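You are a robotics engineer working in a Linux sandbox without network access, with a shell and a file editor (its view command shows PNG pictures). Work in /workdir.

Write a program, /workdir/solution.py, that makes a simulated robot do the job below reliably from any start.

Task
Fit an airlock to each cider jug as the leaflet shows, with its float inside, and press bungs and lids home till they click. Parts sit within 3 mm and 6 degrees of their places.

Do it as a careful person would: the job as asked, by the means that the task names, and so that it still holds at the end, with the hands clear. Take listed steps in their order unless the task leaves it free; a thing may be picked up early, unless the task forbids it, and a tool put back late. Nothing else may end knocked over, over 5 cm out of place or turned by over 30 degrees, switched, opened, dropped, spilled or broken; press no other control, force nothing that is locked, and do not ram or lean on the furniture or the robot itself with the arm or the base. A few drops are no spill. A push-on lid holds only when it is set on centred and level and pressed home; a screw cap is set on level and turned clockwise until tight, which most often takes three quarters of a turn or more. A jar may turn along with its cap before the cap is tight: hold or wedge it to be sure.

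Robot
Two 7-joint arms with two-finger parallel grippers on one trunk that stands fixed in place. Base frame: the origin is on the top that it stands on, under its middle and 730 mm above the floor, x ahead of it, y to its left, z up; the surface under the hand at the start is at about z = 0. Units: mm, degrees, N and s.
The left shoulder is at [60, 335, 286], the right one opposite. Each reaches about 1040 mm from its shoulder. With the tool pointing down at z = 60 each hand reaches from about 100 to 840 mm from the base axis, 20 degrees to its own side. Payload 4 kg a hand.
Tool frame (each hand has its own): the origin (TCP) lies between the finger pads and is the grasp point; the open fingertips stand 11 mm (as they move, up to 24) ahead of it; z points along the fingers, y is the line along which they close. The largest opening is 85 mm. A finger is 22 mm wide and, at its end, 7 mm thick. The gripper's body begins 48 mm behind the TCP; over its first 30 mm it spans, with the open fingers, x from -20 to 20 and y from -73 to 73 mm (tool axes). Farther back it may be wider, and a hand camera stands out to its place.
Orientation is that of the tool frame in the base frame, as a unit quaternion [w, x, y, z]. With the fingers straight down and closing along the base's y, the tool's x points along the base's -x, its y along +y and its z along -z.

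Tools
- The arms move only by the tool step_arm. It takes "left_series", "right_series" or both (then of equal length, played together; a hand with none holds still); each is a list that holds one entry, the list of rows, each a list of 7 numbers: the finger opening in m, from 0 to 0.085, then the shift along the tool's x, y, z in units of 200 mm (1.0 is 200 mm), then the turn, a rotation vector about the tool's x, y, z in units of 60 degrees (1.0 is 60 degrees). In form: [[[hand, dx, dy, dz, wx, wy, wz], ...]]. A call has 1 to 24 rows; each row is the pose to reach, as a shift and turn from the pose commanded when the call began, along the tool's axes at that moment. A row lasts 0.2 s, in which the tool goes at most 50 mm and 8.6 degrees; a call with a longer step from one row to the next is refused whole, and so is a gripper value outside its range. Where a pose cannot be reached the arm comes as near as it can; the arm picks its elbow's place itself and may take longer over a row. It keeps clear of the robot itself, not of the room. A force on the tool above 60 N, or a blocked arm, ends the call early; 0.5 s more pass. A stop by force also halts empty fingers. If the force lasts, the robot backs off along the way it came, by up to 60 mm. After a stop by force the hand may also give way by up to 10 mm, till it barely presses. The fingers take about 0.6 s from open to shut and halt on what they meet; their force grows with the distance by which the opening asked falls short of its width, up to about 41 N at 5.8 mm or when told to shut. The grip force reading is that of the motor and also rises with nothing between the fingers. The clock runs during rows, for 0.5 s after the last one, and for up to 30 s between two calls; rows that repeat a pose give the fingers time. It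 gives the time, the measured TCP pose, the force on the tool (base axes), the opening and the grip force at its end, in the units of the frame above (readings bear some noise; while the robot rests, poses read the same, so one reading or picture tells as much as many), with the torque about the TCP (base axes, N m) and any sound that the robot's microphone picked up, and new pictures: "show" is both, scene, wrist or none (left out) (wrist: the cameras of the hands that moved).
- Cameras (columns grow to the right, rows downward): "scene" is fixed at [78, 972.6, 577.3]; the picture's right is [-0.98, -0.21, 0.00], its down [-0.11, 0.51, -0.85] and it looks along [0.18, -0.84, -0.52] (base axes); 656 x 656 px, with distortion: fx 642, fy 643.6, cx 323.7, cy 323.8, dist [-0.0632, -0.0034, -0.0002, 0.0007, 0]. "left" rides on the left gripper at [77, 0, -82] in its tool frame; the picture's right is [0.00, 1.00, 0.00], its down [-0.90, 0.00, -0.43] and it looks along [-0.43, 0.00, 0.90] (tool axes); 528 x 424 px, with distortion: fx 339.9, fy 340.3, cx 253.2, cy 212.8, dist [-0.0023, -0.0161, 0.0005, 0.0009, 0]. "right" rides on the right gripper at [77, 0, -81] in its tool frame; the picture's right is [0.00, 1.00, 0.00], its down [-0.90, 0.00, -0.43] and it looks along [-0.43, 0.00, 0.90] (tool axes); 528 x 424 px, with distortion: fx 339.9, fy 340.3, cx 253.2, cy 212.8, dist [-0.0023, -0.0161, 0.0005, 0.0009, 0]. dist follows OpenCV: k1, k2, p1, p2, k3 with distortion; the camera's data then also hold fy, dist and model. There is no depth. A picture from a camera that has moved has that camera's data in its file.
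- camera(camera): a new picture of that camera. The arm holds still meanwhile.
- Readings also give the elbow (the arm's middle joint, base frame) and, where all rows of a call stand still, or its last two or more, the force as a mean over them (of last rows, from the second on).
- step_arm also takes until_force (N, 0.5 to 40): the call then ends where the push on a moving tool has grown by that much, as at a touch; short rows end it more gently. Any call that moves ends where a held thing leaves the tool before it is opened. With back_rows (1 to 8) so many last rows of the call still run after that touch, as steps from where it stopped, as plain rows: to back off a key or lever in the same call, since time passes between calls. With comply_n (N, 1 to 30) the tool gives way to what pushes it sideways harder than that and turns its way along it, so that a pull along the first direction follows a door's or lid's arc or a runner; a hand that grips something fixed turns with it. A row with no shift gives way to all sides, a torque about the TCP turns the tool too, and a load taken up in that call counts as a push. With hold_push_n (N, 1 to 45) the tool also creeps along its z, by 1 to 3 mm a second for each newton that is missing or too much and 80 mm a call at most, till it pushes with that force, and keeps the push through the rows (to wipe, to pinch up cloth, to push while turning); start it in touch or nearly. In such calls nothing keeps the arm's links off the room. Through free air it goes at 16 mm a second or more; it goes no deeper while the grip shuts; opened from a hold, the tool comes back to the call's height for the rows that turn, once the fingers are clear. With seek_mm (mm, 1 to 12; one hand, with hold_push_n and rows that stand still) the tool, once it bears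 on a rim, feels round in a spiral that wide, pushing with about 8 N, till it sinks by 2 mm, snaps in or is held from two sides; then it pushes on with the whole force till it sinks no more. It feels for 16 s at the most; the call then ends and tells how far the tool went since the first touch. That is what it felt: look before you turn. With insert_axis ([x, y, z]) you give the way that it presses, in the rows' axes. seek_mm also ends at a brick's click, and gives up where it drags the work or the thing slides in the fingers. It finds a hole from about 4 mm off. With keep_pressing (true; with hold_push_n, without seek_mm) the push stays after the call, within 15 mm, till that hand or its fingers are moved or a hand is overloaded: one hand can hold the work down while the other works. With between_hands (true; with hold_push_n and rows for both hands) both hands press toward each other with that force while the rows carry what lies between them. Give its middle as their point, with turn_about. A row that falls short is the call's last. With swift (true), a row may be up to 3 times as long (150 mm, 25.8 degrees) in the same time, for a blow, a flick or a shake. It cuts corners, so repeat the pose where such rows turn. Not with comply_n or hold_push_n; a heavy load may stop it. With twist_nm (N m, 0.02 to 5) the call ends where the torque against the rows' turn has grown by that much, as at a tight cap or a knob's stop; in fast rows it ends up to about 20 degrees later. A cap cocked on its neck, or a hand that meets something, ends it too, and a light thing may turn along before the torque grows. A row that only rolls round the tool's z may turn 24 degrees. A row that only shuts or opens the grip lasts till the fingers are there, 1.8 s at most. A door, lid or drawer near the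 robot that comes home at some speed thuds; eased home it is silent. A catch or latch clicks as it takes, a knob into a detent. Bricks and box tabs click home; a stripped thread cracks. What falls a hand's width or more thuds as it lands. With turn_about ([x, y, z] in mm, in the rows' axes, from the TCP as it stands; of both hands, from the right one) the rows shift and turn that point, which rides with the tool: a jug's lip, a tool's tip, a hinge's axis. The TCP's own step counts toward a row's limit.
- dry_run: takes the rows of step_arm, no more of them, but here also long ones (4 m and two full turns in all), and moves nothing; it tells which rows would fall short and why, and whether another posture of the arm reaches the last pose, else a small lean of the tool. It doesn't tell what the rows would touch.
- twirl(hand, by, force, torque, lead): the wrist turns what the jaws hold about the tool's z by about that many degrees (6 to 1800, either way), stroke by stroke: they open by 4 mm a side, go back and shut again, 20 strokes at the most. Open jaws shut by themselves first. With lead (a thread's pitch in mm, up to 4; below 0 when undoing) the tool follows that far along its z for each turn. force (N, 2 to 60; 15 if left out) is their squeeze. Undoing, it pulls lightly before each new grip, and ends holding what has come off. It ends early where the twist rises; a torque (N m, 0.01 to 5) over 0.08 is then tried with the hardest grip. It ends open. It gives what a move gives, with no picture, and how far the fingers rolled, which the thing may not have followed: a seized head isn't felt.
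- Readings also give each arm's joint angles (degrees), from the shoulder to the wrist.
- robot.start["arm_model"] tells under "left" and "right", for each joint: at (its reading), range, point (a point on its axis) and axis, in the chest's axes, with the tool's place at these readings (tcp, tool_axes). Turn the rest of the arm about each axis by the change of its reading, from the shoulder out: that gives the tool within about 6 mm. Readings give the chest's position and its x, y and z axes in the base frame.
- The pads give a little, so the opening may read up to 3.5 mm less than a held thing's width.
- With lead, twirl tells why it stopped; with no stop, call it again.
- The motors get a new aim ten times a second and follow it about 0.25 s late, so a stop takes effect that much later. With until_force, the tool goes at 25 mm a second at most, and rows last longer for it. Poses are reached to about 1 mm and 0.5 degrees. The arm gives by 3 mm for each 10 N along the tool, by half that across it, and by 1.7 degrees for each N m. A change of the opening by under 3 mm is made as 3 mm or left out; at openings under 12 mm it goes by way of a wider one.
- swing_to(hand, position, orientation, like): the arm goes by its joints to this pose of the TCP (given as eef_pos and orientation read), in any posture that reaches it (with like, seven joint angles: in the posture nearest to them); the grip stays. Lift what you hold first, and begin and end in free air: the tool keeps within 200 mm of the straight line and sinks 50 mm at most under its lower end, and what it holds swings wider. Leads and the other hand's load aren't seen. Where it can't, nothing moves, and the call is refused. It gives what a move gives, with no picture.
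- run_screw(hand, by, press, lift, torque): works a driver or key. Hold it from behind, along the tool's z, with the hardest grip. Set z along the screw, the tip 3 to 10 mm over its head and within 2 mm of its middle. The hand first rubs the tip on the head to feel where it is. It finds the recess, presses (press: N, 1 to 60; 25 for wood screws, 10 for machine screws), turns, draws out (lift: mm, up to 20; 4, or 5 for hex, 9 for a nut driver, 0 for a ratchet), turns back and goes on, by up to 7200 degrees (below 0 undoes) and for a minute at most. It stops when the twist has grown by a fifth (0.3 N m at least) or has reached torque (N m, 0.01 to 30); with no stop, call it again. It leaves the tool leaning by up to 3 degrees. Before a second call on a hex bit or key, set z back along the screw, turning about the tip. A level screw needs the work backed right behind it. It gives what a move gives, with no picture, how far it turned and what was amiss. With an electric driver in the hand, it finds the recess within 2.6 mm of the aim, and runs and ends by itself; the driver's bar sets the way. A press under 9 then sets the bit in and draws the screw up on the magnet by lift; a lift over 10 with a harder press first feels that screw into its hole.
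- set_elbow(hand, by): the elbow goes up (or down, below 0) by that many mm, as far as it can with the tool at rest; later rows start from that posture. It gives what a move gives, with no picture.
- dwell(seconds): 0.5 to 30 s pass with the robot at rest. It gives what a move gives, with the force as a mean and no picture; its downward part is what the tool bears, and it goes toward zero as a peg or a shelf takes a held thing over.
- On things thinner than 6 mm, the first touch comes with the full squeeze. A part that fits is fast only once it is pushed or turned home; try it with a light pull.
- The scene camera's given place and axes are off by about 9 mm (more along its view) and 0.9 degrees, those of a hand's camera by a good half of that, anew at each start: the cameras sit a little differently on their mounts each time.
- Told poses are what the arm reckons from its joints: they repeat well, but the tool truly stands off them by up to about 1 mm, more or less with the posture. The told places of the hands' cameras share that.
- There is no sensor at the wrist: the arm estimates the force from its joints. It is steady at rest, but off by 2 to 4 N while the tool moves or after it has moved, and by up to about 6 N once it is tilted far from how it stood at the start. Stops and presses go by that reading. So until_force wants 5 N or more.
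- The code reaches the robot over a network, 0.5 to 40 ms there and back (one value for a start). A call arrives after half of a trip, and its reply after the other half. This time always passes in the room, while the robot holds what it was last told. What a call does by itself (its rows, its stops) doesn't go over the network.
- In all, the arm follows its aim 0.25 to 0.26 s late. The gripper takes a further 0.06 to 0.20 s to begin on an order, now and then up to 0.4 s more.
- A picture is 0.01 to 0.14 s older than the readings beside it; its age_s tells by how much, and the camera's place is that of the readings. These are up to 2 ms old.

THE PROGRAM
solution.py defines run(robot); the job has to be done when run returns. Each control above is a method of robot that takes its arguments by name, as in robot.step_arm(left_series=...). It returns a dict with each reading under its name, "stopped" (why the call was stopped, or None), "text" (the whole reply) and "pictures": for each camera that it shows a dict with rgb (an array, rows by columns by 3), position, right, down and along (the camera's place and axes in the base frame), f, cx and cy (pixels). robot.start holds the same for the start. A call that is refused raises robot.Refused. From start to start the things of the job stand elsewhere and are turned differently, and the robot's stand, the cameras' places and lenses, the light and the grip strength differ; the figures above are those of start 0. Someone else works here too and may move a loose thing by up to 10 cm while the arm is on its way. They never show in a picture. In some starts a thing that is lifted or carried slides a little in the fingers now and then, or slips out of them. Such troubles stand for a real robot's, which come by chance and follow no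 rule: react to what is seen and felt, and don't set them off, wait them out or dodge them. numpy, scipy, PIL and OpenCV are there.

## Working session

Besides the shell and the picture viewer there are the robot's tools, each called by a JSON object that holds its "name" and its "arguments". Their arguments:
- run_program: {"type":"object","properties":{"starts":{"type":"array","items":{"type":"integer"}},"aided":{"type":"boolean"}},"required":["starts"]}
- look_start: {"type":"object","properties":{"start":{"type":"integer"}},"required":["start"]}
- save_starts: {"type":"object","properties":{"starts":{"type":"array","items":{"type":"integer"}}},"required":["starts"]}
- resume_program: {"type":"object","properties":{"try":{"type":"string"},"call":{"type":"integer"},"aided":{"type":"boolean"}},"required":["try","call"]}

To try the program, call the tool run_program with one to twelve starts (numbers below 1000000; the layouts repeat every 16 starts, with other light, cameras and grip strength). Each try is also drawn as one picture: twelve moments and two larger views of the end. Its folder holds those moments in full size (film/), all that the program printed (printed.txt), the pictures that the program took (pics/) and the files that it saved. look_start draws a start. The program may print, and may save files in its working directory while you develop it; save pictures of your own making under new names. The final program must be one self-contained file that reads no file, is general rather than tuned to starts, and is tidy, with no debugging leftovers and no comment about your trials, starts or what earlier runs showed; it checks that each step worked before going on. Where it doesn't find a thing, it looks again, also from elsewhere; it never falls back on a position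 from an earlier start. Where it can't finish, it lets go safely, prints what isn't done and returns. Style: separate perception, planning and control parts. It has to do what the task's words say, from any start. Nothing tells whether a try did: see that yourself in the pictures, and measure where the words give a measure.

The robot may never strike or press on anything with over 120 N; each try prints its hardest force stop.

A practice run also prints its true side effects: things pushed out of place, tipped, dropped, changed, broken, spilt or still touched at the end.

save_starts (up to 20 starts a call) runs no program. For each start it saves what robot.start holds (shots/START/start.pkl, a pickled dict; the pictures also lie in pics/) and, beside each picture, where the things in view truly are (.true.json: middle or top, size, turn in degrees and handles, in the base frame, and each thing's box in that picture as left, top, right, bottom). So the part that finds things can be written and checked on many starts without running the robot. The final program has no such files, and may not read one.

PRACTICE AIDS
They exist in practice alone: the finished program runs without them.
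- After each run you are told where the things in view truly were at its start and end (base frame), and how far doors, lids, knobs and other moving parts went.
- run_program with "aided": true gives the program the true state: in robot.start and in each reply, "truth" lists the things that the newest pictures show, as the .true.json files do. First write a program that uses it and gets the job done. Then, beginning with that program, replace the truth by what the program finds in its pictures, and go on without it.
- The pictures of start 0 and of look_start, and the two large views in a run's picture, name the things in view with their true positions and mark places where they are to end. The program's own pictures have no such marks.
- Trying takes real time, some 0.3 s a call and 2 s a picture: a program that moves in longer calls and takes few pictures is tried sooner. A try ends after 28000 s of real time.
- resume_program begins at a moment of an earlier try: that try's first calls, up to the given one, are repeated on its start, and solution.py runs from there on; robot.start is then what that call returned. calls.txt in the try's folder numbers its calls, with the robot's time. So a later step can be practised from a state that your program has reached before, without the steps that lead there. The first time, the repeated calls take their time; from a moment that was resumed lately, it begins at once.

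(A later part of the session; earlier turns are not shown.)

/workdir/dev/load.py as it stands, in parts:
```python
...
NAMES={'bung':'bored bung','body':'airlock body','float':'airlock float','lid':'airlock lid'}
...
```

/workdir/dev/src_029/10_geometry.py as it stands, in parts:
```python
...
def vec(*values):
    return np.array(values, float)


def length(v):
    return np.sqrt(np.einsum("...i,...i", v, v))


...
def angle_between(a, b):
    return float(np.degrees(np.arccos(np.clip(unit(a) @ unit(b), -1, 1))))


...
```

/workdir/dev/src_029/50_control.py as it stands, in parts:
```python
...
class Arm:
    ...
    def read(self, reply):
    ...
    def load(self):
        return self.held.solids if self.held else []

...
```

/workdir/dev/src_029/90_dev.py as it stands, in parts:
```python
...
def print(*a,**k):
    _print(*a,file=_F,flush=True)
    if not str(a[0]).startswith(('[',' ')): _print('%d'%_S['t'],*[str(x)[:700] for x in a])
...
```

```bash
cd /workdir && cat > dev/t74.py <<'EOF'
# aided logs: floats listed in the truth while a lid sits above them
exec(open('/workdir/dev/runlog.py').read())
for d in sorted(glob.glob('/workdir/runs/027_*')):
    D=pickle.load(open(d+'/log.pkl','rb')); print(d[-12:],len(D['views']))
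    for i,l in enumerate(D['views']):
        T=l['truth'] or []
        lids=[t for t in T if t['name']==NAMES['lid'] and t['centre'][2]>215 and t['centre'][2]<223]
        for t in T:
            if t['name']==NAMES['float']:
                for k in lids:
                    o=vec(*t['centre'])-vec(*k['centre'])
                    if length(o[:2])<8:
                        c=vec(*l['pic']['position'])-vec(*t['centre'])
                        print('   view',i,'off',o,'lid z',k['centre'][2],'cam dist %.0f tilt %.0f'%(length(c),angle_between(c,Z)),{a:b for a,b in t.items() if a not in('name','centre')})
EOF
python dev/t74.py; cat dev/mkresume.py; cat dev/x_lid.py | head -60; cat dev/build.py; ls dev/src
```

```text
027_start160 102
027_start161 114
   view 89 off [ -1.   0. -31.] lid z 222.0 cam dist 153 tilt 30 {'size': [21.0, 21.0, 36.0], 'yaw': -92.0, 'tilt': 0, 'foot_top_z': [173.0, 209.0]}
   view 90 off [ -1.   0. -30.] lid z 221.0 cam dist 225 tilt 12 {'size': [21.0, 21.0, 36.0], 'yaw': -92.0, 'tilt': 0, 'foot_top_z': [173.0, 209.0]}
   view 91 off [ -1.   0. -30.] lid z 221.0 cam dist 222 tilt 26 {'size': [21.0, 21.0, 36.0], 'yaw': -92.0, 'tilt': 0, 'foot_top_z': [173.0, 209.0]}
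   view 92 off [  0.   0. -29.] lid z 220.0 cam dist 194 tilt 93 {'size': [21.0, 21.0, 36.0], 'yaw': -92.0, 'tilt': 0, 'foot_top_z': [173.0, 209.0]}
   view 93 off [  0.   0. -29.] lid z 220.0 cam dist 194 tilt 93 {'size': [21.0, 21.0, 36.0], 'yaw': -92.0, 'tilt': 0, 'foot_top_z': [173.0, 209.0]}
   view 94 off [  0.   0. -29.] lid z 220.0 cam dist 194 tilt 33 {'size': [21.0, 21.0, 36.0], 'yaw': -92.0, 'tilt': 0, 'foot_top_z': [173.0, 209.0]}
   view 95 off [  0.   0. -29.] lid z 220.0 cam dist 170 tilt 16 {'size': [21.0, 21.0, 36.0], 'yaw': -92.0, 'tilt': 0, 'foot_top_z': [173.0, 209.0]}
   view 96 off [  0.   0. -29.] lid z 220.0 cam dist 184 tilt 44 {'size': [21.0, 21.0, 36.0], 'yaw': -92.0, 'tilt': 0, 'foot_top_z': [173.0, 209.0]}
   view 97 off [  0.   0. -29.] lid z 220.0 cam dist 240 tilt 24 {'size': [21.0, 21.0, 36.0], 'yaw': -92.0, 'tilt': 0, 'foot_top_z': [173.0, 209.0]}
   view 97 off [  0.   1. -30.] lid z 221.0 cam dist 225 tilt 13 {'size': [21.0, 21.0, 36.0], 'yaw': -93.0, 'tilt': 0, 'foot_top_z': [173.0, 209.0]}
   view 98 off [  0.   0. -29.] lid z 220.0 cam dist 254 tilt 38 {'size': [21.0, 21.0, 36.0], 'yaw': -92.0, 'tilt': 0, 'foot_top_z': [173.0, 209.0]}
   view 98 off [  0.   1. -30.] lid z 221.0 cam dist 221 tilt 25 {'size': [21.0, 21.0, 36.0], 'yaw': -93.0, 'tilt': 0, 'foot_top_z': [173.0, 209.0]}
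   view 99 off [  0.   0. -29.] lid z 220.0 cam dist 208 tilt 26 {'size': [21.0, 21.0, 36.0], 'yaw': -92.0, 'tilt': 0, 'foot_top_z': [173.0, 209.0]}
   view 100 off [  0.   0. -29.] lid z 220.0 cam dist 420 tilt 70 {'size': [21.0, 21.0, 36.0], 'yaw': -92.0, 'tilt': 0, 'foot_top_z': [173.0, 209.0]}
   view 101 off [  0.   0. -29.] lid z 220.0 cam dist 369 tilt 68 {'size': [21.0, 21.0, 36.0], 'yaw': -92.0, 'tilt': 0, 'foot_top_z': [173.0, 209.0]}
   view 102 off [  0.   0. -29.] lid z 220.0 cam dist 387 tilt 61 {'size': [21.0, 21.0, 36.0], 'yaw': -92.0, 'tilt': 0, 'foot_top_z': [173.0, 209.0]}
   view 103 off [  0.   0. -29.] lid z 220.0 cam dist 281 tilt 79 {'size': [21.0, 21.0, 36.0], 'yaw': -92.0, 'tilt': 0, 'foot_top_z': [173.0, 209.0]}
   view 104 off [  0.   0. -29.] lid z 220.0 cam dist 137 tilt 66 {'size': [21.0, 21.0, 36.0], 'yaw': -92.0, 'tilt': 0, 'foot_top_z': [173.0, 209.0]}
   view 105 off [  0.   0. -29.] lid z 220.0 cam dist 233 tilt 76 {'size': [21.0, 21.0, 36.0], 'yaw': -92.0, 'tilt': 0, 'foot_top_z': [173.0, 209.0]}
   view 106 off [  0.   0. -29.] lid z 220.0 cam dist 232 tilt 76 {'size': [21.0, 21.0, 36.0], 'yaw': -92.0, 'tilt': 0, 'foot_top_z': [173.0, 209.0]}
027_start162 97
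027_start163 104
   view 88 off [  1.   0. -30.] lid z 221.0 cam dist 222 tilt 26 {'size': [21.0, 21.0, 36.0], 'yaw': 69.0, 'tilt': 0, 'foot_top_z': [173.0, 209.0]}
   view 89 off [  1.   0. -30.] lid z 221.0 cam dist 221 tilt 25 {'size': [21.0, 21.0, 36.0], 'yaw': 69.0, 'tilt': 0, 'foot_top_z': [173.0, 209.0]}
   view 90 off [  1.   0. -29.] lid z 220.0 cam dist 453 tilt 91 {'size': [21.0, 21.0, 36.0], 'yaw': 69.0, 'tilt': 0, 'foot_top_z': [173.0, 209.0]}
   view 91 off [  1.   0. -29.] lid z 220.0 cam dist 454 tilt 91 {'size': [21.0, 21.0, 36.0], 'yaw': 69.0, 'tilt': 0, 'foot_top_z': [173.0, 209.0]}
   view 92 off [  1.   0. -29.] lid z 220.0 cam dist 202 tilt 36 {'size': [21.0, 21.0, 36.0], 'yaw': 69.0, 'tilt': 0, 'foot_top_z': [173.0, 209.0]}
   view 93 off [  1.   0. -29.] lid z 220.0 cam dist 237 tilt 47 {'size': [21.0, 21.0, 36.0], 'yaw': 69.0, 'tilt': 0, 'foot_top_z': [173.0, 209.0]}
   view 94 off [  1.   0. -29.] lid z 220.0 cam dist 203 tilt 49 {'size': [21.0, 21.0, 36.0], 'yaw': 69.0, 'tilt': 0, 'foot_top_z': [173.0, 209.0]}
   view 95 off [  1.   0. -29.] lid z 220.0 cam dist 257 tilt 32 {'size': [21.0, 21.0, 36.0], 'yaw': 69.0, 'tilt': 0, 'foot_top_z': [173.0, 209.0]}
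   view 96 off [  1.   0. -29.] lid z 220.0 cam dist 219 tilt 24 {'size': [21.0, 21.0, 36.0], 'yaw': 69.0, 'tilt': 0, 'foot_top_z': [173.0, 209.0]}
   view 97 off [  1.   0. -29.] lid z 220.0 cam dist 364 tilt 92 {'size': [21.0, 21.0, 36.0], 'yaw': 69.0, 'tilt': 0, 'foot_top_z': [173.0, 209.0]}
   view 98 off [  1.   0. -29.] lid z 220.0 cam dist 364 tilt 92 {'size': [21.0, 21.0, 36.0], 'yaw': 69.0, 'tilt': 0, 'foot_top_z': [173.0, 209.0]}
   view 99 off [  1.   0. -29.] lid z 220.0 cam dist 261 tilt 51 {'size': [21.0, 21.0, 36.0], 'yaw': 69.0, 'tilt': 0, 'foot_top_z': [173.0, 209.0]}
   view 100 off [  1.   0. -29.] lid z 220.0 cam dist 313 tilt 59 {'size': [21.0, 21.0, 36.0], 'yaw': 69.0, 'tilt': 0, 'foot_top_z': [173.0, 209.0]}
   view 101 off [  1.   0. -29.] lid z 220.0 cam dist 253 tilt 58 {'size': [21.0, 21.0, 36.0], 'yaw': 69.0, 'tilt': 0, 'foot_top_z': [173.0, 209.0]}
   view 102 off [  1.   0. -29.] lid z 220.0 cam dist 304 tilt 44 {'size': [21.0, 21.0, 36.0], 'yaw': 69.0, 'tilt': 0, 'foot_top_z': [173.0, 209.0]}
   view 103 off [  1.   0. -29.] lid z 220.0 cam dist 293 tilt 47 {'size': [21.0, 21.0, 36.0], 'yaw': 69.0, 'tilt': 0, 'foot_top_z': [173.0, 209.0]}
027_start164 93
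   view 77 off [  0.   0. -30.] lid z 221.0 cam dist 221 tilt 25 {'size': [21.0, 21.0, 36.0], 'yaw': -86.0, 'tilt': 0, 'foot_top_z': [173.0, 209.0]}
   view 78 off [  0.   0. -30.] lid z 221.0 cam dist 222 tilt 25 {'size': [21.0, 21.0, 36.0], 'yaw': -86.0, 'tilt': 0, 'foot_top_z': [173.0, 209.0]}
   view 79 off [  0.   0. -29.] lid z 220.0 cam dist 343 tilt 92 {'size': [21.0, 21.0, 36.0], 'yaw': -86.0, 'tilt': 0, 'foot_top_z': [173.0, 209.0]}
   view 80 off [  0.   0. -29.] lid z 220.0 cam dist 343 tilt 92 {'size': [21.0, 21.0, 36.0], 'yaw': -86.0, 'tilt': 0, 'foot_top_z': [173.0, 209.0]}
   view 81 off [  0.   0. -29.] lid z 220.0 cam dist 198 tilt 34 {'size': [21.0, 21.0, 36.0], 'yaw': -86.0, 'tilt': 0, 'foot_top_z': [173.0, 209.0]}
   view 82 off [  0.   0. -29.] lid z 220.0 cam dist 237 tilt 46 {'size': [21.0, 21.0, 36.0], 'yaw': -86.0, 'tilt': 0, 'foot_top_z': [173.0, 209.0]}
   view 83 off [  0.   0. -29.] lid z 220.0 cam dist 194 tilt 46 {'size': [21.0, 21.0, 36.0], 'yaw': -86.0, 'tilt': 0, 'foot_top_z': [173.0, 209.0]}
   view 84 off [  0.   0. -29.] lid z 220.0 cam dist 259 tilt 32 {'size': [21.0, 21.0, 36.0], 'yaw': -86.0, 'tilt': 0, 'foot_top_z': [173.0, 209.0]}
   view 84 off [  0.   0. -30.] lid z 221.0 cam dist 225 tilt 13 {'size': [21.0, 21.0, 36.0], 'yaw': -102.0, 'tilt': 0, 'foot_top_z': [173.0, 209.0]}
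   view 85 off [  0.   0. -29.] lid z 220.0 cam dist 218 tilt 23 {'size': [21.0, 21.0, 36.0], 'yaw': -86.0, 'tilt': 0, 'foot_top_z': [173.0, 209.0]}
   view 85 off [  0.   0. -30.] lid z 221.0 cam dist 222 tilt 25 {'size': [21.0, 21.0, 36.0], 'yaw': -102.0, 'tilt': 0, 'foot_top_z': [173.0, 209.0]}
   view 86 off [  0.   0. -29.] lid z 220.0 cam dist 625 tilt 94 {'size': [21.0, 21.0, 36.0], 'yaw': -86.0, 'tilt': 0, 'foot_top_z': [173.0, 209.0]}
   view 87 off [  0.   0. -29.] lid z 220.0 cam dist 626 tilt 95 {'size': [21.0, 21.0, 36.0], 'yaw': -86.0, 'tilt': 0, 'foot_top_z': [173.0, 209.0]}
   view 88 off [  0.   0. -29.] lid z 220.0 cam dist 267 tilt 53 {'size': [21.0, 21.0, 36.0], 'yaw': -86.0, 'tilt': 0, 'foot_top_z': [173.0, 209.0]}
   view 89 off [  0.   0. -29.] lid z 220.0 cam dist 224 tilt 43 {'size': [21.0, 21.0, 36.0], 'yaw': -86.0, 'tilt': 0, 'foot_top_z': [173.0, 209.0]}
   view 90 off [  0.   0. -29.] lid z 220.0 cam dist 268 tilt 60 {'size': [21.0, 21.0, 36.0], 'yaw': -86.0, 'tilt': 0, 'foot_top_z': [173.0, 209.0]}
   view 91 off [  0.   0. -29.] lid z 220.0 cam dist 320 tilt 51 {'size': [21.0, 21.0, 36.0], 'yaw': -86.0, 'tilt': 0, 'foot_top_z': [173.0, 209.0]}
   view 91 off [  0.   0. -30.] lid z 221.0 cam dist 221 tilt 26 {'size': [21.0, 21.0, 36.0], 'yaw': -82.0, 'tilt': 0, 'foot_top_z': [173.0, 209.0]}
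   view 92 off [  0.   0. -29.] lid z 220.0 cam dist 275 tilt 43 {'size': [21.0, 21.0, 36.0], 'yaw': -86.0, 'tilt': 0, 'foot_top_z': [173.0, 209.0]}
   view 92 off [  0.   0. -30.] lid z 221.0 cam dist 221 tilt 25 {'size': [21.0, 21.0, 36.0], 'yaw': -82.0, 'tilt': 0, 'foot_top_z': [173.0, 209.0]}
027_start165 93
027_start166 117
027_start167 117
   view 100 off [  0.   0. -31.] lid z 222.0 cam dist 150 tilt 38 {'size': [21.0, 21.0, 36.0], 'yaw': -109.0, 'tilt': 0, 'foot_top_z': [173.0, 209.0]}
   view 101 off [ -1.   0. -30.] lid z 221.0 cam dist 221 tilt 25 {'size': [21.0, 21.0, 36.0], 'yaw': -109.0, 'tilt': 0, 'foot_top_z': [173.0, 209.0]}
   view 102 off [ -1.   0. -30.] lid z 221.0 cam dist 221 tilt 26 {'size': [21.0, 21.0, 36.0], 'yaw': -109.0, 'tilt': 0, 'foot_top_z': [173.0, 209.0]}
   view 103 off [  0.   0. -29.] lid z 220.0 cam dist 398 tilt 95 {'size': [21.0, 21.0, 36.0], 'yaw': -109.0, 'tilt': 0, 'foot_top_z': [173.0, 209.0]}
   view 104 off [  0.   0. -29.] lid z 220.0 cam dist 390 tilt 95 {'size': [21.0, 21.0, 36.0], 'yaw': -109.0, 'tilt': 0, 'foot_top_z': [173.0, 209.0]}
   view 105 off [  0.   0. -29.] lid z 220.0 cam dist 173 tilt 30 {'size': [21.0, 21.0, 36.0], 'yaw': -109.0, 'tilt': 0, 'foot_top_z': [173.0, 209.0]}
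   view 106 off [  0.   0. -29.] lid z 220.0 cam dist 151 tilt 8 {'size': [21.0, 21.0, 36.0], 'yaw': -109.0, 'tilt': 0, 'foot_top_z': [173.0, 209.0]}
   view 107 off [  0.   0. -29.] lid z 220.0 cam dist 152 tilt 39 {'size': [21.0, 21.0, 36.0], 'yaw': -109.0, 'tilt': 0, 'foot_top_z': [173.0, 209.0]}
   view 108 off [ -2.   1. -30.] lid z 221.0 cam dist 221 tilt 26 {'size': [21.0, 21.0, 36.0], 'yaw': -111.0, 'tilt': 0, 'foot_top_z': [173.0, 209.0]}
   view 108 off [  0.   0. -29.] lid z 220.0 cam dist 222 tilt 26 {'size': [21.0, 21.0, 36.0], 'yaw': -109.0, 'tilt': 0, 'foot_top_z': [173.0, 209.0]}
   view 109 off [ -2.   1. -30.] lid z 221.0 cam dist 221 tilt 25 {'size': [21.0, 21.0, 36.0], 'yaw': -111.0, 'tilt': 0, 'foot_top_z': [173.0, 209.0]}
   view 109 off [  0.   0. -29.] lid z 220.0 cam dist 263 tilt 41 {'size': [21.0, 21.0, 36.0], 'yaw': -109.0, 'tilt': 0, 'foot_top_z': [173.0, 209.0]}
   view 110 off [ -2.   1. -29.] lid z 220.0 cam dist 185 tilt 88 {'size': [21.0, 21.0, 36.0], 'yaw': -111.0, 'tilt': 0, 'foot_top_z': [173.0, 209.0]}
   view 110 off [  0.   0. -29.] lid z 220.0 cam dist 93 tilt 87 {'size': [21.0, 21.0, 36.0], 'yaw': -109.0, 'tilt': 0, 'foot_top_z': [173.0, 209.0]}
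   view 111 off [ -2.   1. -29.] lid z 220.0 cam dist 187 tilt 88 {'size': [21.0, 21.0, 36.0], 'yaw': -111.0, 'tilt': 0, 'foot_top_z': [173.0, 209.0]}
   view 111 off [  0.   0. -29.] lid z 220.0 cam dist 95 tilt 87 {'size': [21.0, 21.0, 36.0], 'yaw': -109.0, 'tilt': 0, 'foot_top_z': [173.0, 209.0]}
   view 112 off [ -2.   1. -29.] lid z 220.0 cam dist 197 tilt 11 {'size': [21.0, 21.0, 36.0], 'yaw': -111.0, 'tilt': 0, 'foot_top_z': [173.0, 209.0]}
   view 112 off [  0.   0. -29.] lid z 220.0 cam dist 236 tilt 35 {'size': [21.0, 21.0, 36.0], 'yaw': -109.0, 'tilt': 0, 'foot_top_z': [173.0, 209.0]}
   view 113 off [ -2.   1. -29.] lid z 220.0 cam dist 221 tilt 29 {'size': [21.0, 21.0, 36.0], 'yaw': -111.0, 'tilt': 0, 'foot_top_z': [173.0, 209.0]}
   view 113 off [  0.   0. -29.] lid z 220.0 cam dist 275 tilt 45 {'size': [21.0, 21.0, 36.0], 'yaw': -109.0, 'tilt': 0, 'foot_top_z': [173.0, 209.0]}
   view 114 off [ -2.   1. -29.] lid z 220.0 cam dist 186 tilt 29 {'size': [21.0, 21.0, 36.0], 'yaw': -111.0, 'tilt': 0, 'foot_top_z': [173.0, 209.0]}
   view 114 off [  0.   0. -29.] lid z 220.0 cam dist 250 tilt 49 {'size': [21.0, 21.0, 36.0], 'yaw': -109.0, 'tilt': 0, 'foot_top_z': [173.0, 209.0]}
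   view 115 off [ -2.   1. -29.] lid z 220.0 cam dist 227 tilt 16 {'size': [21.0, 21.0, 36.0], 'yaw': -111.0, 'tilt': 0, 'foot_top_z': [173.0, 209.0]}
   view 115 off [  0.   0. -29.] lid z 220.0 cam dist 271 tilt 36 {'size': [21.0, 21.0, 36.0], 'yaw': -109.0, 'tilt': 0, 'foot_top_z': [173.0, 209.0]}
   view 116 off [ -2.   1. -29.] lid z 220.0 cam dist 274 tilt 43 {'size': [21.0, 21.0, 36.0], 'yaw': -111.0, 'tilt': 0, 'foot_top_z': [173.0, 209.0]}
   view 116 off [  0.   0. -29.] lid z 220.0 cam dist 349 tilt 55 {'size': [21.0, 21.0, 36.0], 'yaw': -109.0, 'tilt': 0, 'foot_top_z': [173.0, 209.0]}
027_start172 100
   view 84 off [  1.   1. -30.] lid z 221.0 cam dist 225 tilt 13 {'size': [21.0, 21.0, 36.0], 'yaw': -147.0, 'tilt': 0, 'foot_top_z': [173.0, 209.0]}
   view 85 off [  1.   1. -30.] lid z 221.0 cam dist 221 tilt 25 {'size': [21.0, 21.0, 36.0], 'yaw': -147.0, 'tilt': 0, 'foot_top_z': [173.0, 209.0]}
   view 86 off [  1.   1. -29.] lid z 220.0 cam dist 488 tilt 93 {'size': [21.0, 21.0, 36.0], 'yaw': -147.0, 'tilt': 0, 'foot_top_z': [173.0, 209.0]}
   view 87 off [  1.   1. -29.] lid z 220.0 cam dist 480 tilt 93 {'size': [21.0, 21.0, 36.0], 'yaw': -147.0, 'tilt': 0, 'foot_top_z': [173.0, 209.0]}
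   view 88 off [  1.   1. -29.] lid z 220.0 cam dist 274 tilt 57 {'size': [21.0, 21.0, 36.0], 'yaw': -147.0, 'tilt': 0, 'foot_top_z': [173.0, 209.0]}
   view 89 off [  1.   1. -29.] lid z 220.0 cam dist 318 tilt 62 {'size': [21.0, 21.0, 36.0], 'yaw': -147.0, 'tilt': 0, 'foot_top_z': [173.0, 209.0]}
   view 90 off [  1.   1. -29.] lid z 220.0 cam dist 285 tilt 65 {'size': [21.0, 21.0, 36.0], 'yaw': -147.0, 'tilt': 0, 'foot_top_z': [173.0, 209.0]}
   view 91 off [  1.   0. -30.] lid z 221.0 cam dist 220 tilt 26 {'size': [21.0, 21.0, 36.0], 'yaw': 165.0, 'tilt': 0, 'foot_top_z': [173.0, 209.0]}
   view 91 off [  1.   1. -29.] lid z 220.0 cam dist 315 tilt 51 {'size': [21.0, 21.0, 36.0], 'yaw': -147.0, 'tilt': 0, 'foot_top_z': [173.0, 209.0]}
   view 92 off [  1.   0. -30.] lid z 221.0 cam dist 221 tilt 26 {'size': [21.0, 21.0, 36.0], 'yaw': 165.0, 'tilt': 0, 'foot_top_z': [173.0, 209.0]}
   view 92 off [  1.   1. -29.] lid z 220.0 cam dist 247 tilt 36 {'size': [21.0, 21.0, 36.0], 'yaw': -147.0, 'tilt': 0, 'foot_top_z': [173.0, 209.0]}
   view 93 off [  1.   1. -29.] lid z 220.0 cam dist 329 tilt 94 {'size': [21.0, 21.0, 36.0], 'yaw': 165.0, 'tilt': 0, 'foot_top_z': [173.0, 209.0]}
   view 93 off [  1.   1. -29.] lid z 220.0 cam dist 528 tilt 93 {'size': [21.0, 21.0, 36.0], 'yaw': -147.0, 'tilt': 0, 'foot_top_z': [173.0, 209.0]}
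   view 94 off [  1.   1. -29.] lid z 220.0 cam dist 322 tilt 94 {'size': [21.0, 21.0, 36.0], 'yaw': 165.0, 'tilt': 0, 'foot_top_z': [173.0, 209.0]}
   view 94 off [  1.   1. -29.] lid z 220.0 cam dist 521 tilt 93 {'size': [21.0, 21.0, 36.0], 'yaw': -147.0, 'tilt': 0, 'foot_top_z': [173.0, 209.0]}
   view 95 off [  1.   1. -29.] lid z 220.0 cam dist 167 tilt 26 {'size': [21.0, 21.0, 36.0], 'yaw': 165.0, 'tilt': 0, 'foot_top_z': [173.0, 209.0]}
   view 95 off [  1.   1. -29.] lid z 220.0 cam dist 203 tilt 43 {'size': [21.0, 21.0, 36.0], 'yaw': -147.0, 'tilt': 0, 'foot_top_z': [173.0, 209.0]}
   view 96 off [  1.   1. -29.] lid z 220.0 cam dist 151 tilt 9 {'size': [21.0, 21.0, 36.0], 'yaw': 165.0, 'tilt': 0, 'foot_top_z': [173.0, 209.0]}
< truncated lines 110-123 >
...t': 0, 'foot_top_z': [173.0, 209.0]}
   view 106 off [  0.   0. -29.] lid z 220.0 cam dist 177 tilt 23 {'size': [21.0, 21.0, 36.0], 'yaw': -107.0, 'tilt': 0, 'foot_top_z': [173.0, 209.0]}
   view 107 off [  0.   0. -29.] lid z 220.0 cam dist 180 tilt 25 {'size': [21.0, 21.0, 36.0], 'yaw': -107.0, 'tilt': 0, 'foot_top_z': [173.0, 209.0]}
   view 108 off [  0.   0. -29.] lid z 220.0 cam dist 136 tilt 14 {'size': [21.0, 21.0, 36.0], 'yaw': -107.0, 'tilt': 0, 'foot_top_z': [173.0, 209.0]}
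   view 109 off [  0.   0. -29.] lid z 220.0 cam dist 203 tilt 9 {'size': [21.0, 21.0, 36.0], 'yaw': -107.0, 'tilt': 0, 'foot_top_z': [173.0, 209.0]}
   view 109 off [  0.   0. -30.] lid z 221.0 cam dist 222 tilt 25 {'size': [21.0, 21.0, 36.0], 'yaw': -139.0, 'tilt': 0, 'foot_top_z': [173.0, 209.0]}
   view 110 off [  0.   0. -29.] lid z 220.0 cam dist 272 tilt 42 {'size': [21.0, 21.0, 36.0], 'yaw': -107.0, 'tilt': 0, 'foot_top_z': [173.0, 209.0]}
   view 110 off [  0.   0. -30.] lid z 221.0 cam dist 222 tilt 25 {'size': [21.0, 21.0, 36.0], 'yaw': -139.0, 'tilt': 0, 'foot_top_z': [173.0, 209.0]}
   view 111 off [  0.   0. -29.] lid z 220.0 cam dist 222 tilt 96 {'size': [21.0, 21.0, 36.0], 'yaw': -107.0, 'tilt': 0, 'foot_top_z': [173.0, 209.0]}
   view 111 off [  1.   1. -29.] lid z 220.0 cam dist 315 tilt 94 {'size': [21.0, 21.0, 36.0], 'yaw': -138.0, 'tilt': 0, 'foot_top_z': [173.0, 209.0]}
   view 112 off [  0.   0. -29.] lid z 220.0 cam dist 213 tilt 96 {'size': [21.0, 21.0, 36.0], 'yaw': -107.0, 'tilt': 0, 'foot_top_z': [173.0, 209.0]}
   view 112 off [  1.   1. -29.] lid z 220.0 cam dist 307 tilt 94 {'size': [21.0, 21.0, 36.0], 'yaw': -138.0, 'tilt': 0, 'foot_top_z': [173.0, 209.0]}
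   view 113 off [  0.   0. -29.] lid z 220.0 cam dist 216 tilt 46 {'size': [21.0, 21.0, 36.0], 'yaw': -107.0, 'tilt': 0, 'foot_top_z': [173.0, 209.0]}
   view 113 off [  1.   1. -29.] lid z 220.0 cam dist 161 tilt 20 {'size': [21.0, 21.0, 36.0], 'yaw': -138.0, 'tilt': 0, 'foot_top_z': [173.0, 209.0]}
   view 114 off [  0.   0. -29.] lid z 220.0 cam dist 240 tilt 51 {'size': [21.0, 21.0, 36.0], 'yaw': -107.0, 'tilt': 0, 'foot_top_z': [173.0, 209.0]}
   view 114 off [  1.   1. -29.] lid z 220.0 cam dist 182 tilt 35 {'size': [21.0, 21.0, 36.0], 'yaw': -138.0, 'tilt': 0, 'foot_top_z': [173.0, 209.0]}
   view 115 off [  0.   0. -29.] lid z 220.0 cam dist 164 tilt 43 {'size': [21.0, 21.0, 36.0], 'yaw': -107.0, 'tilt': 0, 'foot_top_z': [173.0, 209.0]}
   view 115 off [  1.   1. -29.] lid z 220.0 cam dist 121 tilt 12 {'size': [21.0, 21.0, 36.0], 'yaw': -138.0, 'tilt': 0, 'foot_top_z': [173.0, 209.0]}
   view 116 off [  1.   2. -30.] lid z 221.0 cam dist 221 tilt 25 {'size': [21.0, 21.0, 36.0], 'yaw': 90.0, 'tilt': 0, 'foot_top_z': [173.0, 209.0]}
   view 116 off [  0.   0. -29.] lid z 220.0 cam dist 230 tilt 30 {'size': [21.0, 21.0, 36.0], 'yaw': -107.0, 'tilt': 0, 'foot_top_z': [173.0, 209.0]}
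   view 116 off [  1.   1. -29.] lid z 220.0 cam dist 202 tilt 9 {'size': [21.0, 21.0, 36.0], 'yaw': -138.0, 'tilt': 0, 'foot_top_z': [173.0, 209.0]}
   view 117 off [  1.   2. -30.] lid z 221.0 cam dist 222 tilt 25 {'size': [21.0, 21.0, 36.0], 'yaw': 90.0, 'tilt': 0, 'foot_top_z': [173.0, 209.0]}
   view 117 off [  0.   0. -29.] lid z 220.0 cam dist 357 tilt 56 {'size': [21.0, 21.0, 36.0], 'yaw': -107.0, 'tilt': 0, 'foot_top_z': [173.0, 209.0]}
   view 117 off [  1.   1. -29.] lid z 220.0 cam dist 280 tilt 44 {'size': [21.0, 21.0, 36.0], 'yaw': -138.0, 'tilt': 0, 'foot_top_z': [173.0, 209.0]}
027_start174 112
   view 95 off [ -1.   1. -31.] lid z 222.0 cam dist 154 tilt 31 {'size': [21.0, 21.0, 36.0], 'yaw': -96.0, 'tilt': 0, 'foot_top_z': [173.0, 209.0]}
   view 96 off [ -1.   1. -30.] lid z 221.0 cam dist 224 tilt 13 {'size': [21.0, 21.0, 36.0], 'yaw': -96.0, 'tilt': 0, 'foot_top_z': [173.0, 209.0]}
   view 97 off [ -1.   1. -30.] lid z 221.0 cam dist 220 tilt 25 {'size': [21.0, 21.0, 36.0], 'yaw': -96.0, 'tilt': 0, 'foot_top_z': [173.0, 209.0]}
   view 98 off [  0.   1. -29.] lid z 220.0 cam dist 207 tilt 93 {'size': [21.0, 21.0, 36.0], 'yaw': -96.0, 'tilt': 0, 'foot_top_z': [173.0, 209.0]}
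   view 99 off [  0.   1. -29.] lid z 220.0 cam dist 209 tilt 93 {'size': [21.0, 21.0, 36.0], 'yaw': -96.0, 'tilt': 0, 'foot_top_z': [173.0, 209.0]}
   view 100 off [  0.   1. -29.] lid z 220.0 cam dist 205 tilt 37 {'size': [21.0, 21.0, 36.0], 'yaw': -96.0, 'tilt': 0, 'foot_top_z': [173.0, 209.0]}
   view 101 off [  0.   1. -29.] lid z 220.0 cam dist 191 tilt 32 {'size': [21.0, 21.0, 36.0], 'yaw': -96.0, 'tilt': 0, 'foot_top_z': [173.0, 209.0]}
   view 102 off [  0.   1. -29.] lid z 220.0 cam dist 209 tilt 51 {'size': [21.0, 21.0, 36.0], 'yaw': -96.0, 'tilt': 0, 'foot_top_z': [173.0, 209.0]}
   view 102 off [ -1.  -1. -31.] lid z 222.0 cam dist 153 tilt 31 {'size': [21.0, 21.0, 36.0], 'yaw': -176.0, 'tilt': 0, 'foot_top_z': [173.0, 209.0]}
   view 103 off [  0.   1. -29.] lid z 220.0 cam dist 262 tilt 34 {'size': [21.0, 21.0, 36.0], 'yaw': -96.0, 'tilt': 0, 'foot_top_z': [173.0, 209.0]}
   view 103 off [ -1.  -1. -30.] lid z 221.0 cam dist 224 tilt 13 {'size': [21.0, 21.0, 36.0], 'yaw': -176.0, 'tilt': 0, 'foot_top_z': [173.0, 209.0]}
   view 104 off [  0.   1. -29.] lid z 220.0 cam dist 209 tilt 18 {'size': [21.0, 21.0, 36.0], 'yaw': -96.0, 'tilt': 0, 'foot_top_z': [173.0, 209.0]}
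   view 104 off [ -1.  -1. -30.] lid z 221.0 cam dist 221 tilt 26 {'size': [21.0, 21.0, 36.0], 'yaw': -176.0, 'tilt': 0, 'foot_top_z': [173.0, 209.0]}
   view 105 off [ -1.  -1. -29.] lid z 220.0 cam dist 447 tilt 92 {'size': [21.0, 21.0, 36.0], 'yaw': -176.0, 'tilt': 0, 'foot_top_z': [173.0, 209.0]}
   view 106 off [ -1.  -1. -29.] lid z 220.0 cam dist 448 tilt 92 {'size': [21.0, 21.0, 36.0], 'yaw': -176.0, 'tilt': 0, 'foot_top_z': [173.0, 209.0]}
   view 107 off [ -1.  -1. -29.] lid z 220.0 cam dist 182 tilt 26 {'size': [21.0, 21.0, 36.0], 'yaw': -176.0, 'tilt': 0, 'foot_top_z': [173.0, 209.0]}
   view 108 off [ -1.  -1. -29.] lid z 220.0 cam dist 169 tilt 14 {'size': [21.0, 21.0, 36.0], 'yaw': -176.0, 'tilt': 0, 'foot_top_z': [173.0, 209.0]}
   view 109 off [ -1.  -1. -29.] lid z 220.0 cam dist 151 tilt 28 {'size': [21.0, 21.0, 36.0], 'yaw': -176.0, 'tilt': 0, 'foot_top_z': [173.0, 209.0]}
   view 110 off [ -1.  -1. -29.] lid z 220.0 cam dist 218 tilt 23 {'size': [21.0, 21.0, 36.0], 'yaw': -176.0, 'tilt': 0, 'foot_top_z': [173.0, 209.0]}
   view 110 off [ -1.   0. -30.] lid z 221.0 cam dist 221 tilt 25 {'size': [21.0, 21.0, 36.0], 'yaw': 51.0, 'tilt': 0, 'foot_top_z': [173.0, 209.0]}
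   view 111 off [ -1.  -1. -29.] lid z 220.0 cam dist 266 tilt 41 {'size': [21.0, 21.0, 36.0], 'yaw': -176.0, 'tilt': 0, 'foot_top_z': [173.0, 209.0]}
   view 111 off [ -1.   0. -30.] lid z 221.0 cam dist 222 tilt 26 {'size': [21.0, 21.0, 36.0], 'yaw': 51.0, 'tilt': 0, 'foot_top_z': [173.0, 209.0]}
027_start175 100
   view 84 off [  0.   0. -30.] lid z 221.0 cam dist 221 tilt 25 {'size': [21.0, 21.0, 36.0], 'yaw': -85.0, 'tilt': 0, 'foot_top_z': [173.0, 209.0]}
   view 85 off [  0.   0. -30.] lid z 221.0 cam dist 222 tilt 25 {'size': [21.0, 21.0, 36.0], 'yaw': -85.0, 'tilt': 0, 'foot_top_z': [173.0, 209.0]}
   view 86 off [  0.   0. -29.] lid z 220.0 cam dist 260 tilt 92 {'size': [21.0, 21.0, 36.0], 'yaw': -85.0, 'tilt': 0, 'foot_top_z': [173.0, 209.0]}
   view 87 off [  0.   0. -29.] lid z 220.0 cam dist 261 tilt 92 {'size': [21.0, 21.0, 36.0], 'yaw': -85.0, 'tilt': 0, 'foot_top_z': [173.0, 209.0]}
   view 88 off [  0.   0. -29.] lid z 220.0 cam dist 187 tilt 28 {'size': [21.0, 21.0, 36.0], 'yaw': -85.0, 'tilt': 0, 'foot_top_z': [173.0, 209.0]}
   view 89 off [  0.   0. -29.] lid z 220.0 cam dist 166 tilt 10 {'size': [21.0, 21.0, 36.0], 'yaw': -85.0, 'tilt': 0, 'foot_top_z': [173.0, 209.0]}
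   view 90 off [  0.   0. -29.] lid z 220.0 cam dist 162 tilt 34 {'size': [21.0, 21.0, 36.0], 'yaw': -85.0, 'tilt': 0, 'foot_top_z': [173.0, 209.0]}
   view 91 off [  0.   0. -30.] lid z 221.0 cam dist 221 tilt 25 {'size': [21.0, 21.0, 36.0], 'yaw': -101.0, 'tilt': 0, 'foot_top_z': [173.0, 209.0]}
   view 91 off [  0.   0. -29.] lid z 220.0 cam dist 225 tilt 27 {'size': [21.0, 21.0, 36.0], 'yaw': -85.0, 'tilt': 0, 'foot_top_z': [173.0, 209.0]}
   view 92 off [  0.   0. -30.] lid z 221.0 cam dist 222 tilt 26 {'size': [21.0, 21.0, 36.0], 'yaw': -101.0, 'tilt': 0, 'foot_top_z': [173.0, 209.0]}
   view 92 off [  0.   0. -29.] lid z 220.0 cam dist 260 tilt 40 {'size': [21.0, 21.0, 36.0], 'yaw': -85.0, 'tilt': 0, 'foot_top_z': [173.0, 209.0]}
   view 93 off [ -1.   0. -29.] lid z 220.0 cam dist 315 tilt 94 {'size': [21.0, 21.0, 36.0], 'yaw': -101.0, 'tilt': 0, 'foot_top_z': [173.0, 209.0]}
   view 93 off [  0.   0. -29.] lid z 220.0 cam dist 224 tilt 96 {'size': [21.0, 21.0, 36.0], 'yaw': -85.0, 'tilt': 0, 'foot_top_z': [173.0, 209.0]}
   view 94 off [ -1.   0. -29.] lid z 220.0 cam dist 305 tilt 94 {'size': [21.0, 21.0, 36.0], 'yaw': -101.0, 'tilt': 0, 'foot_top_z': [173.0, 209.0]}
   view 94 off [  0.   0. -29.] lid z 220.0 cam dist 213 tilt 96 {'size': [21.0, 21.0, 36.0], 'yaw': -85.0, 'tilt': 0, 'foot_top_z': [173.0, 209.0]}
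   view 95 off [ -1.   0. -29.] lid z 220.0 cam dist 160 tilt 20 {'size': [21.0, 21.0, 36.0], 'yaw': -101.0, 'tilt': 0, 'foot_top_z': [173.0, 209.0]}
   view 95 off [  0.   0. -29.] lid z 220.0 cam dist 216 tilt 46 {'size': [21.0, 21.0, 36.0], 'yaw': -85.0, 'tilt': 0, 'foot_top_z': [173.0, 209.0]}
   view 96 off [ -1.   0. -29.] lid z 220.0 cam dist 163 tilt 23 {'size': [21.0, 21.0, 36.0], 'yaw': -101.0, 'tilt': 0, 'foot_top_z': [173.0, 209.0]}
   view 96 off [  0.   0. -29.] lid z 220.0 cam dist 209 tilt 44 {'size': [21.0, 21.0, 36.0], 'yaw': -85.0, 'tilt': 0, 'foot_top_z': [173.0, 209.0]}
   view 97 off [ -1.   0. -29.] lid z 220.0 cam dist 123 tilt 12 {'size': [21.0, 21.0, 36.0], 'yaw': -101.0, 'tilt': 0, 'foot_top_z': [173.0, 209.0]}
   view 97 off [  0.   0. -29.] lid z 220.0 cam dist 165 tilt 43 {'size': [21.0, 21.0, 36.0], 'yaw': -85.0, 'tilt': 0, 'foot_top_z': [173.0, 209.0]}
   view 98 off [ -1.   0. -29.] lid z 220.0 cam dist 201 tilt 2 {'size': [21.0, 21.0, 36.0], 'yaw': -101.0, 'tilt': 0, 'foot_top_z': [173.0, 209.0]}
   view 98 off [  0.   0. -29.] lid z 220.0 cam dist 228 tilt 28 {'size': [21.0, 21.0, 36.0], 'yaw': -85.0, 'tilt': 0, 'foot_top_z': [173.0, 209.0]}
   view 99 off [ -1.   0. -29.] lid z 220.0 cam dist 280 tilt 44 {'size': [21.0, 21.0, 36.0], 'yaw': -101.0, 'tilt': 0, 'foot_top_z': [173.0, 209.0]}
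   view 99 off [  0.   0. -29.] lid z 220.0 cam dist 357 tilt 56 {'size': [21.0, 21.0, 36.0], 'yaw': -85.0, 'tilt': 0, 'foot_top_z': [173.0, 209.0]}
# python dev/mkresume.py run view body.py  -> dev/_resume.py with the world as it was after that view
import sys,pickle,numpy as np
D=pickle.load(open('/workdir/runs/%s/log.pkl'%sys.argv[1],'rb')); v=int(sys.argv[2])
e=[e for e in D['events'] if max(e['views'])<=v][-1]; W=e['world']
P=lambda t:(t[0],t[1].tolist(),t[2].tolist(),float(t[3]))
S=dict(props=[P(t) for t in W['props']],loose=[P(t) for t in W['loose']],fitted=W['fitted'],mounts={k:(a.tolist(),b.tolist()) for k,(a,b) in D['mounts'].items()})
open('/workdir/dev/_resume.py','w').write('_ST=%r\n'%S+'''
def _restore(robot):
    M={m.name:m for m in (BUNG,BODY,FLOAT,LID,CARRIER,RACK,BOARD,BENCH,LEAFLET)}; U=lambda t:Thing(M[t[0]],Pose(np.array(t[1]),np.array(t[2])),t[3])
    w=Worker(robot); w.world.props={t[0]:U(t) for t in _ST['props']}; w.world.loose=[U(t) for t in _ST['loose']]; w.world.fitted=[(M[n],j) for n,j in _ST['fitted']]
    for s,a in w.arms.items(): a.mount=Pose(*map(np.array,_ST['mounts'][s])); a.aim=min(a.opening,85)
    return w
'''+open(sys.argv[3]).read())
print(S['fitted'])
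def _hook(home,rim,u,theta,s,d):
    """home: tool pose with the lid level and its foot at the rim"""
    return home.turned(rotation(theta*np.cross(Z,u)),rim+17.2*u).shifted(s*u-d*Z)
def _run0(robot):
    w=_restore(robot); W=w.world; jug=_JUG; rng=np.random.default_rng(_SEED)
    w.fetch(LID); arm=w.holder
    place=plan_place(w.room(arm.side).carrying([]),W.seated(LID,jug),arm.grasp); release=place.tool
    hover=hover_over(release,LID,arm.grasp); mouth=vec(*W.seated(LID,jug).pose.p[:2],223)
    views=w.close_looks(arm,hover,mouth); w.check_hold(arm,views); seat=W.find_seat(LID,jug,views); rim=seat+9*Z
    scr=W.screens_for(jug)+W.props['carrier'].solids; last=[W.seated(FLOAT,jug).pose]
    def level():
        up=turn_onto((release@arm.held.pose).z,Z)@release.R; return Pose(rim-up@arm.held.pose.p,up)
    def measure():
        h=level().shifted(30*Z); eye=(h@arm.mount).p; arm.move(h); arm.move(h.shifted((rim-eye)*vec(1,1,0))); v=[arm.look()]
        b=best_fit(BODY,[W.seated(BODY,jug).pose],v,(1.5,1.5,.1,.1,.1,0),6,pivot=BODY.middle,screens=scr)
        f=best_fit(FLOAT,[W.seated(FLOAT,jug).pose,last[0]],v,(3,3,.1,.1,.1,0),8,pivot=FLOAT.middle,screens=scr); last[0]=f.pose
        T=[(t['centre'],t['tilt']) for t in _S['truth'] if length(vec(*t['centre'][:2])-rim[:2])<8 and t['name'][-5:]=='float']
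        seen=find_in_hand(arm.held,v); d=seen.middle-arm.held.middle,angle_between(seen.pose.z,arm.held.pose.z)
        if length(d[0])>0.7 or d[1]>1.5: print('  lid moved in hand',d); arm.held=seen
        return (f.pose.outer(36*Z)-b.pose.outer(76*Z))[:2],T
    off,T=measure()
    for k,(mode,r) in enumerate(_PLAN):
        e=r*heading(rng.uniform(0,360)); home=level().shifted(e); arm.move(home.shifted(25*Z)); note=''
        if mode=='A':
            arm.approach(home.shifted(3*Z)); hit=arm.move(home.shifted(-6*Z),0.6,touch=6)
        else:
            th,push=mode[1:]; room=w.room(arm.side).carrying([])
            us=[s*unit(home.R[:,1]*vec(1,1,0)) for s in (1,-1)]; st=lambda u:(lambda p:p.strain if p else 99)(Posture.reaching(arm.side,_hook(home,rim+e,u,th,0,0))); u=min(us,key=st); note=' u %s strain %.2f'%(u@home.R,st(u))
            H=lambda *a:_hook(home,rim+e,u,*a)
            arm.move(H(th,2.2,-12)); arm.approach(H(th,2.2,-2)); hit=False
            for i,(p,n) in enumerate(((H(th,2.2,2.5),6),(H(th,-push,2.5),6),(H(th/2,-push,2.5),7),(H(0,-push,2.5),7),(H(0,0,6),5))):
                rep=arm.play(p.p-arm.tool.p,rotvec_of(p.R@arm.tool.R.T),n,until_force=9); note+=' %s'%((arm.tool.p-p.p)@np.stack([np.cross(Z,u),u,Z],1))
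                if rep['stopped']: hit=i+1; break
        z=(arm.tool@arm.held.pose).p[2]-rim[2]; f=arm.force
        arm.move(arm.tool.shifted(12*Z),1.5)
        new,T=measure()
        print('CYC %s e %s hit %s z %.1f f %s float %s moved %.1f %s'%(mode,(e@home.R)[:2],hit,z,f,new,length(new-off),T)); print('   ',note); off=new
import glob,sys
fs=sorted(glob.glob('/workdir/dev/src/[0-8]*.py'))
if len(sys.argv)>1: fs.append('/workdir/dev/src/90_dev.py')
fs+=sys.argv[2:]
open('/workdir/solution.py','w').write('\n\n'.join(open(f).read().strip('\n')+'\n' for f in fs))
00_head.py
10_geometry.py
20_vision.py
30_scene.py
35_world.py
40_planning.py
50_control.py
60_task.py
90_dev.py
```

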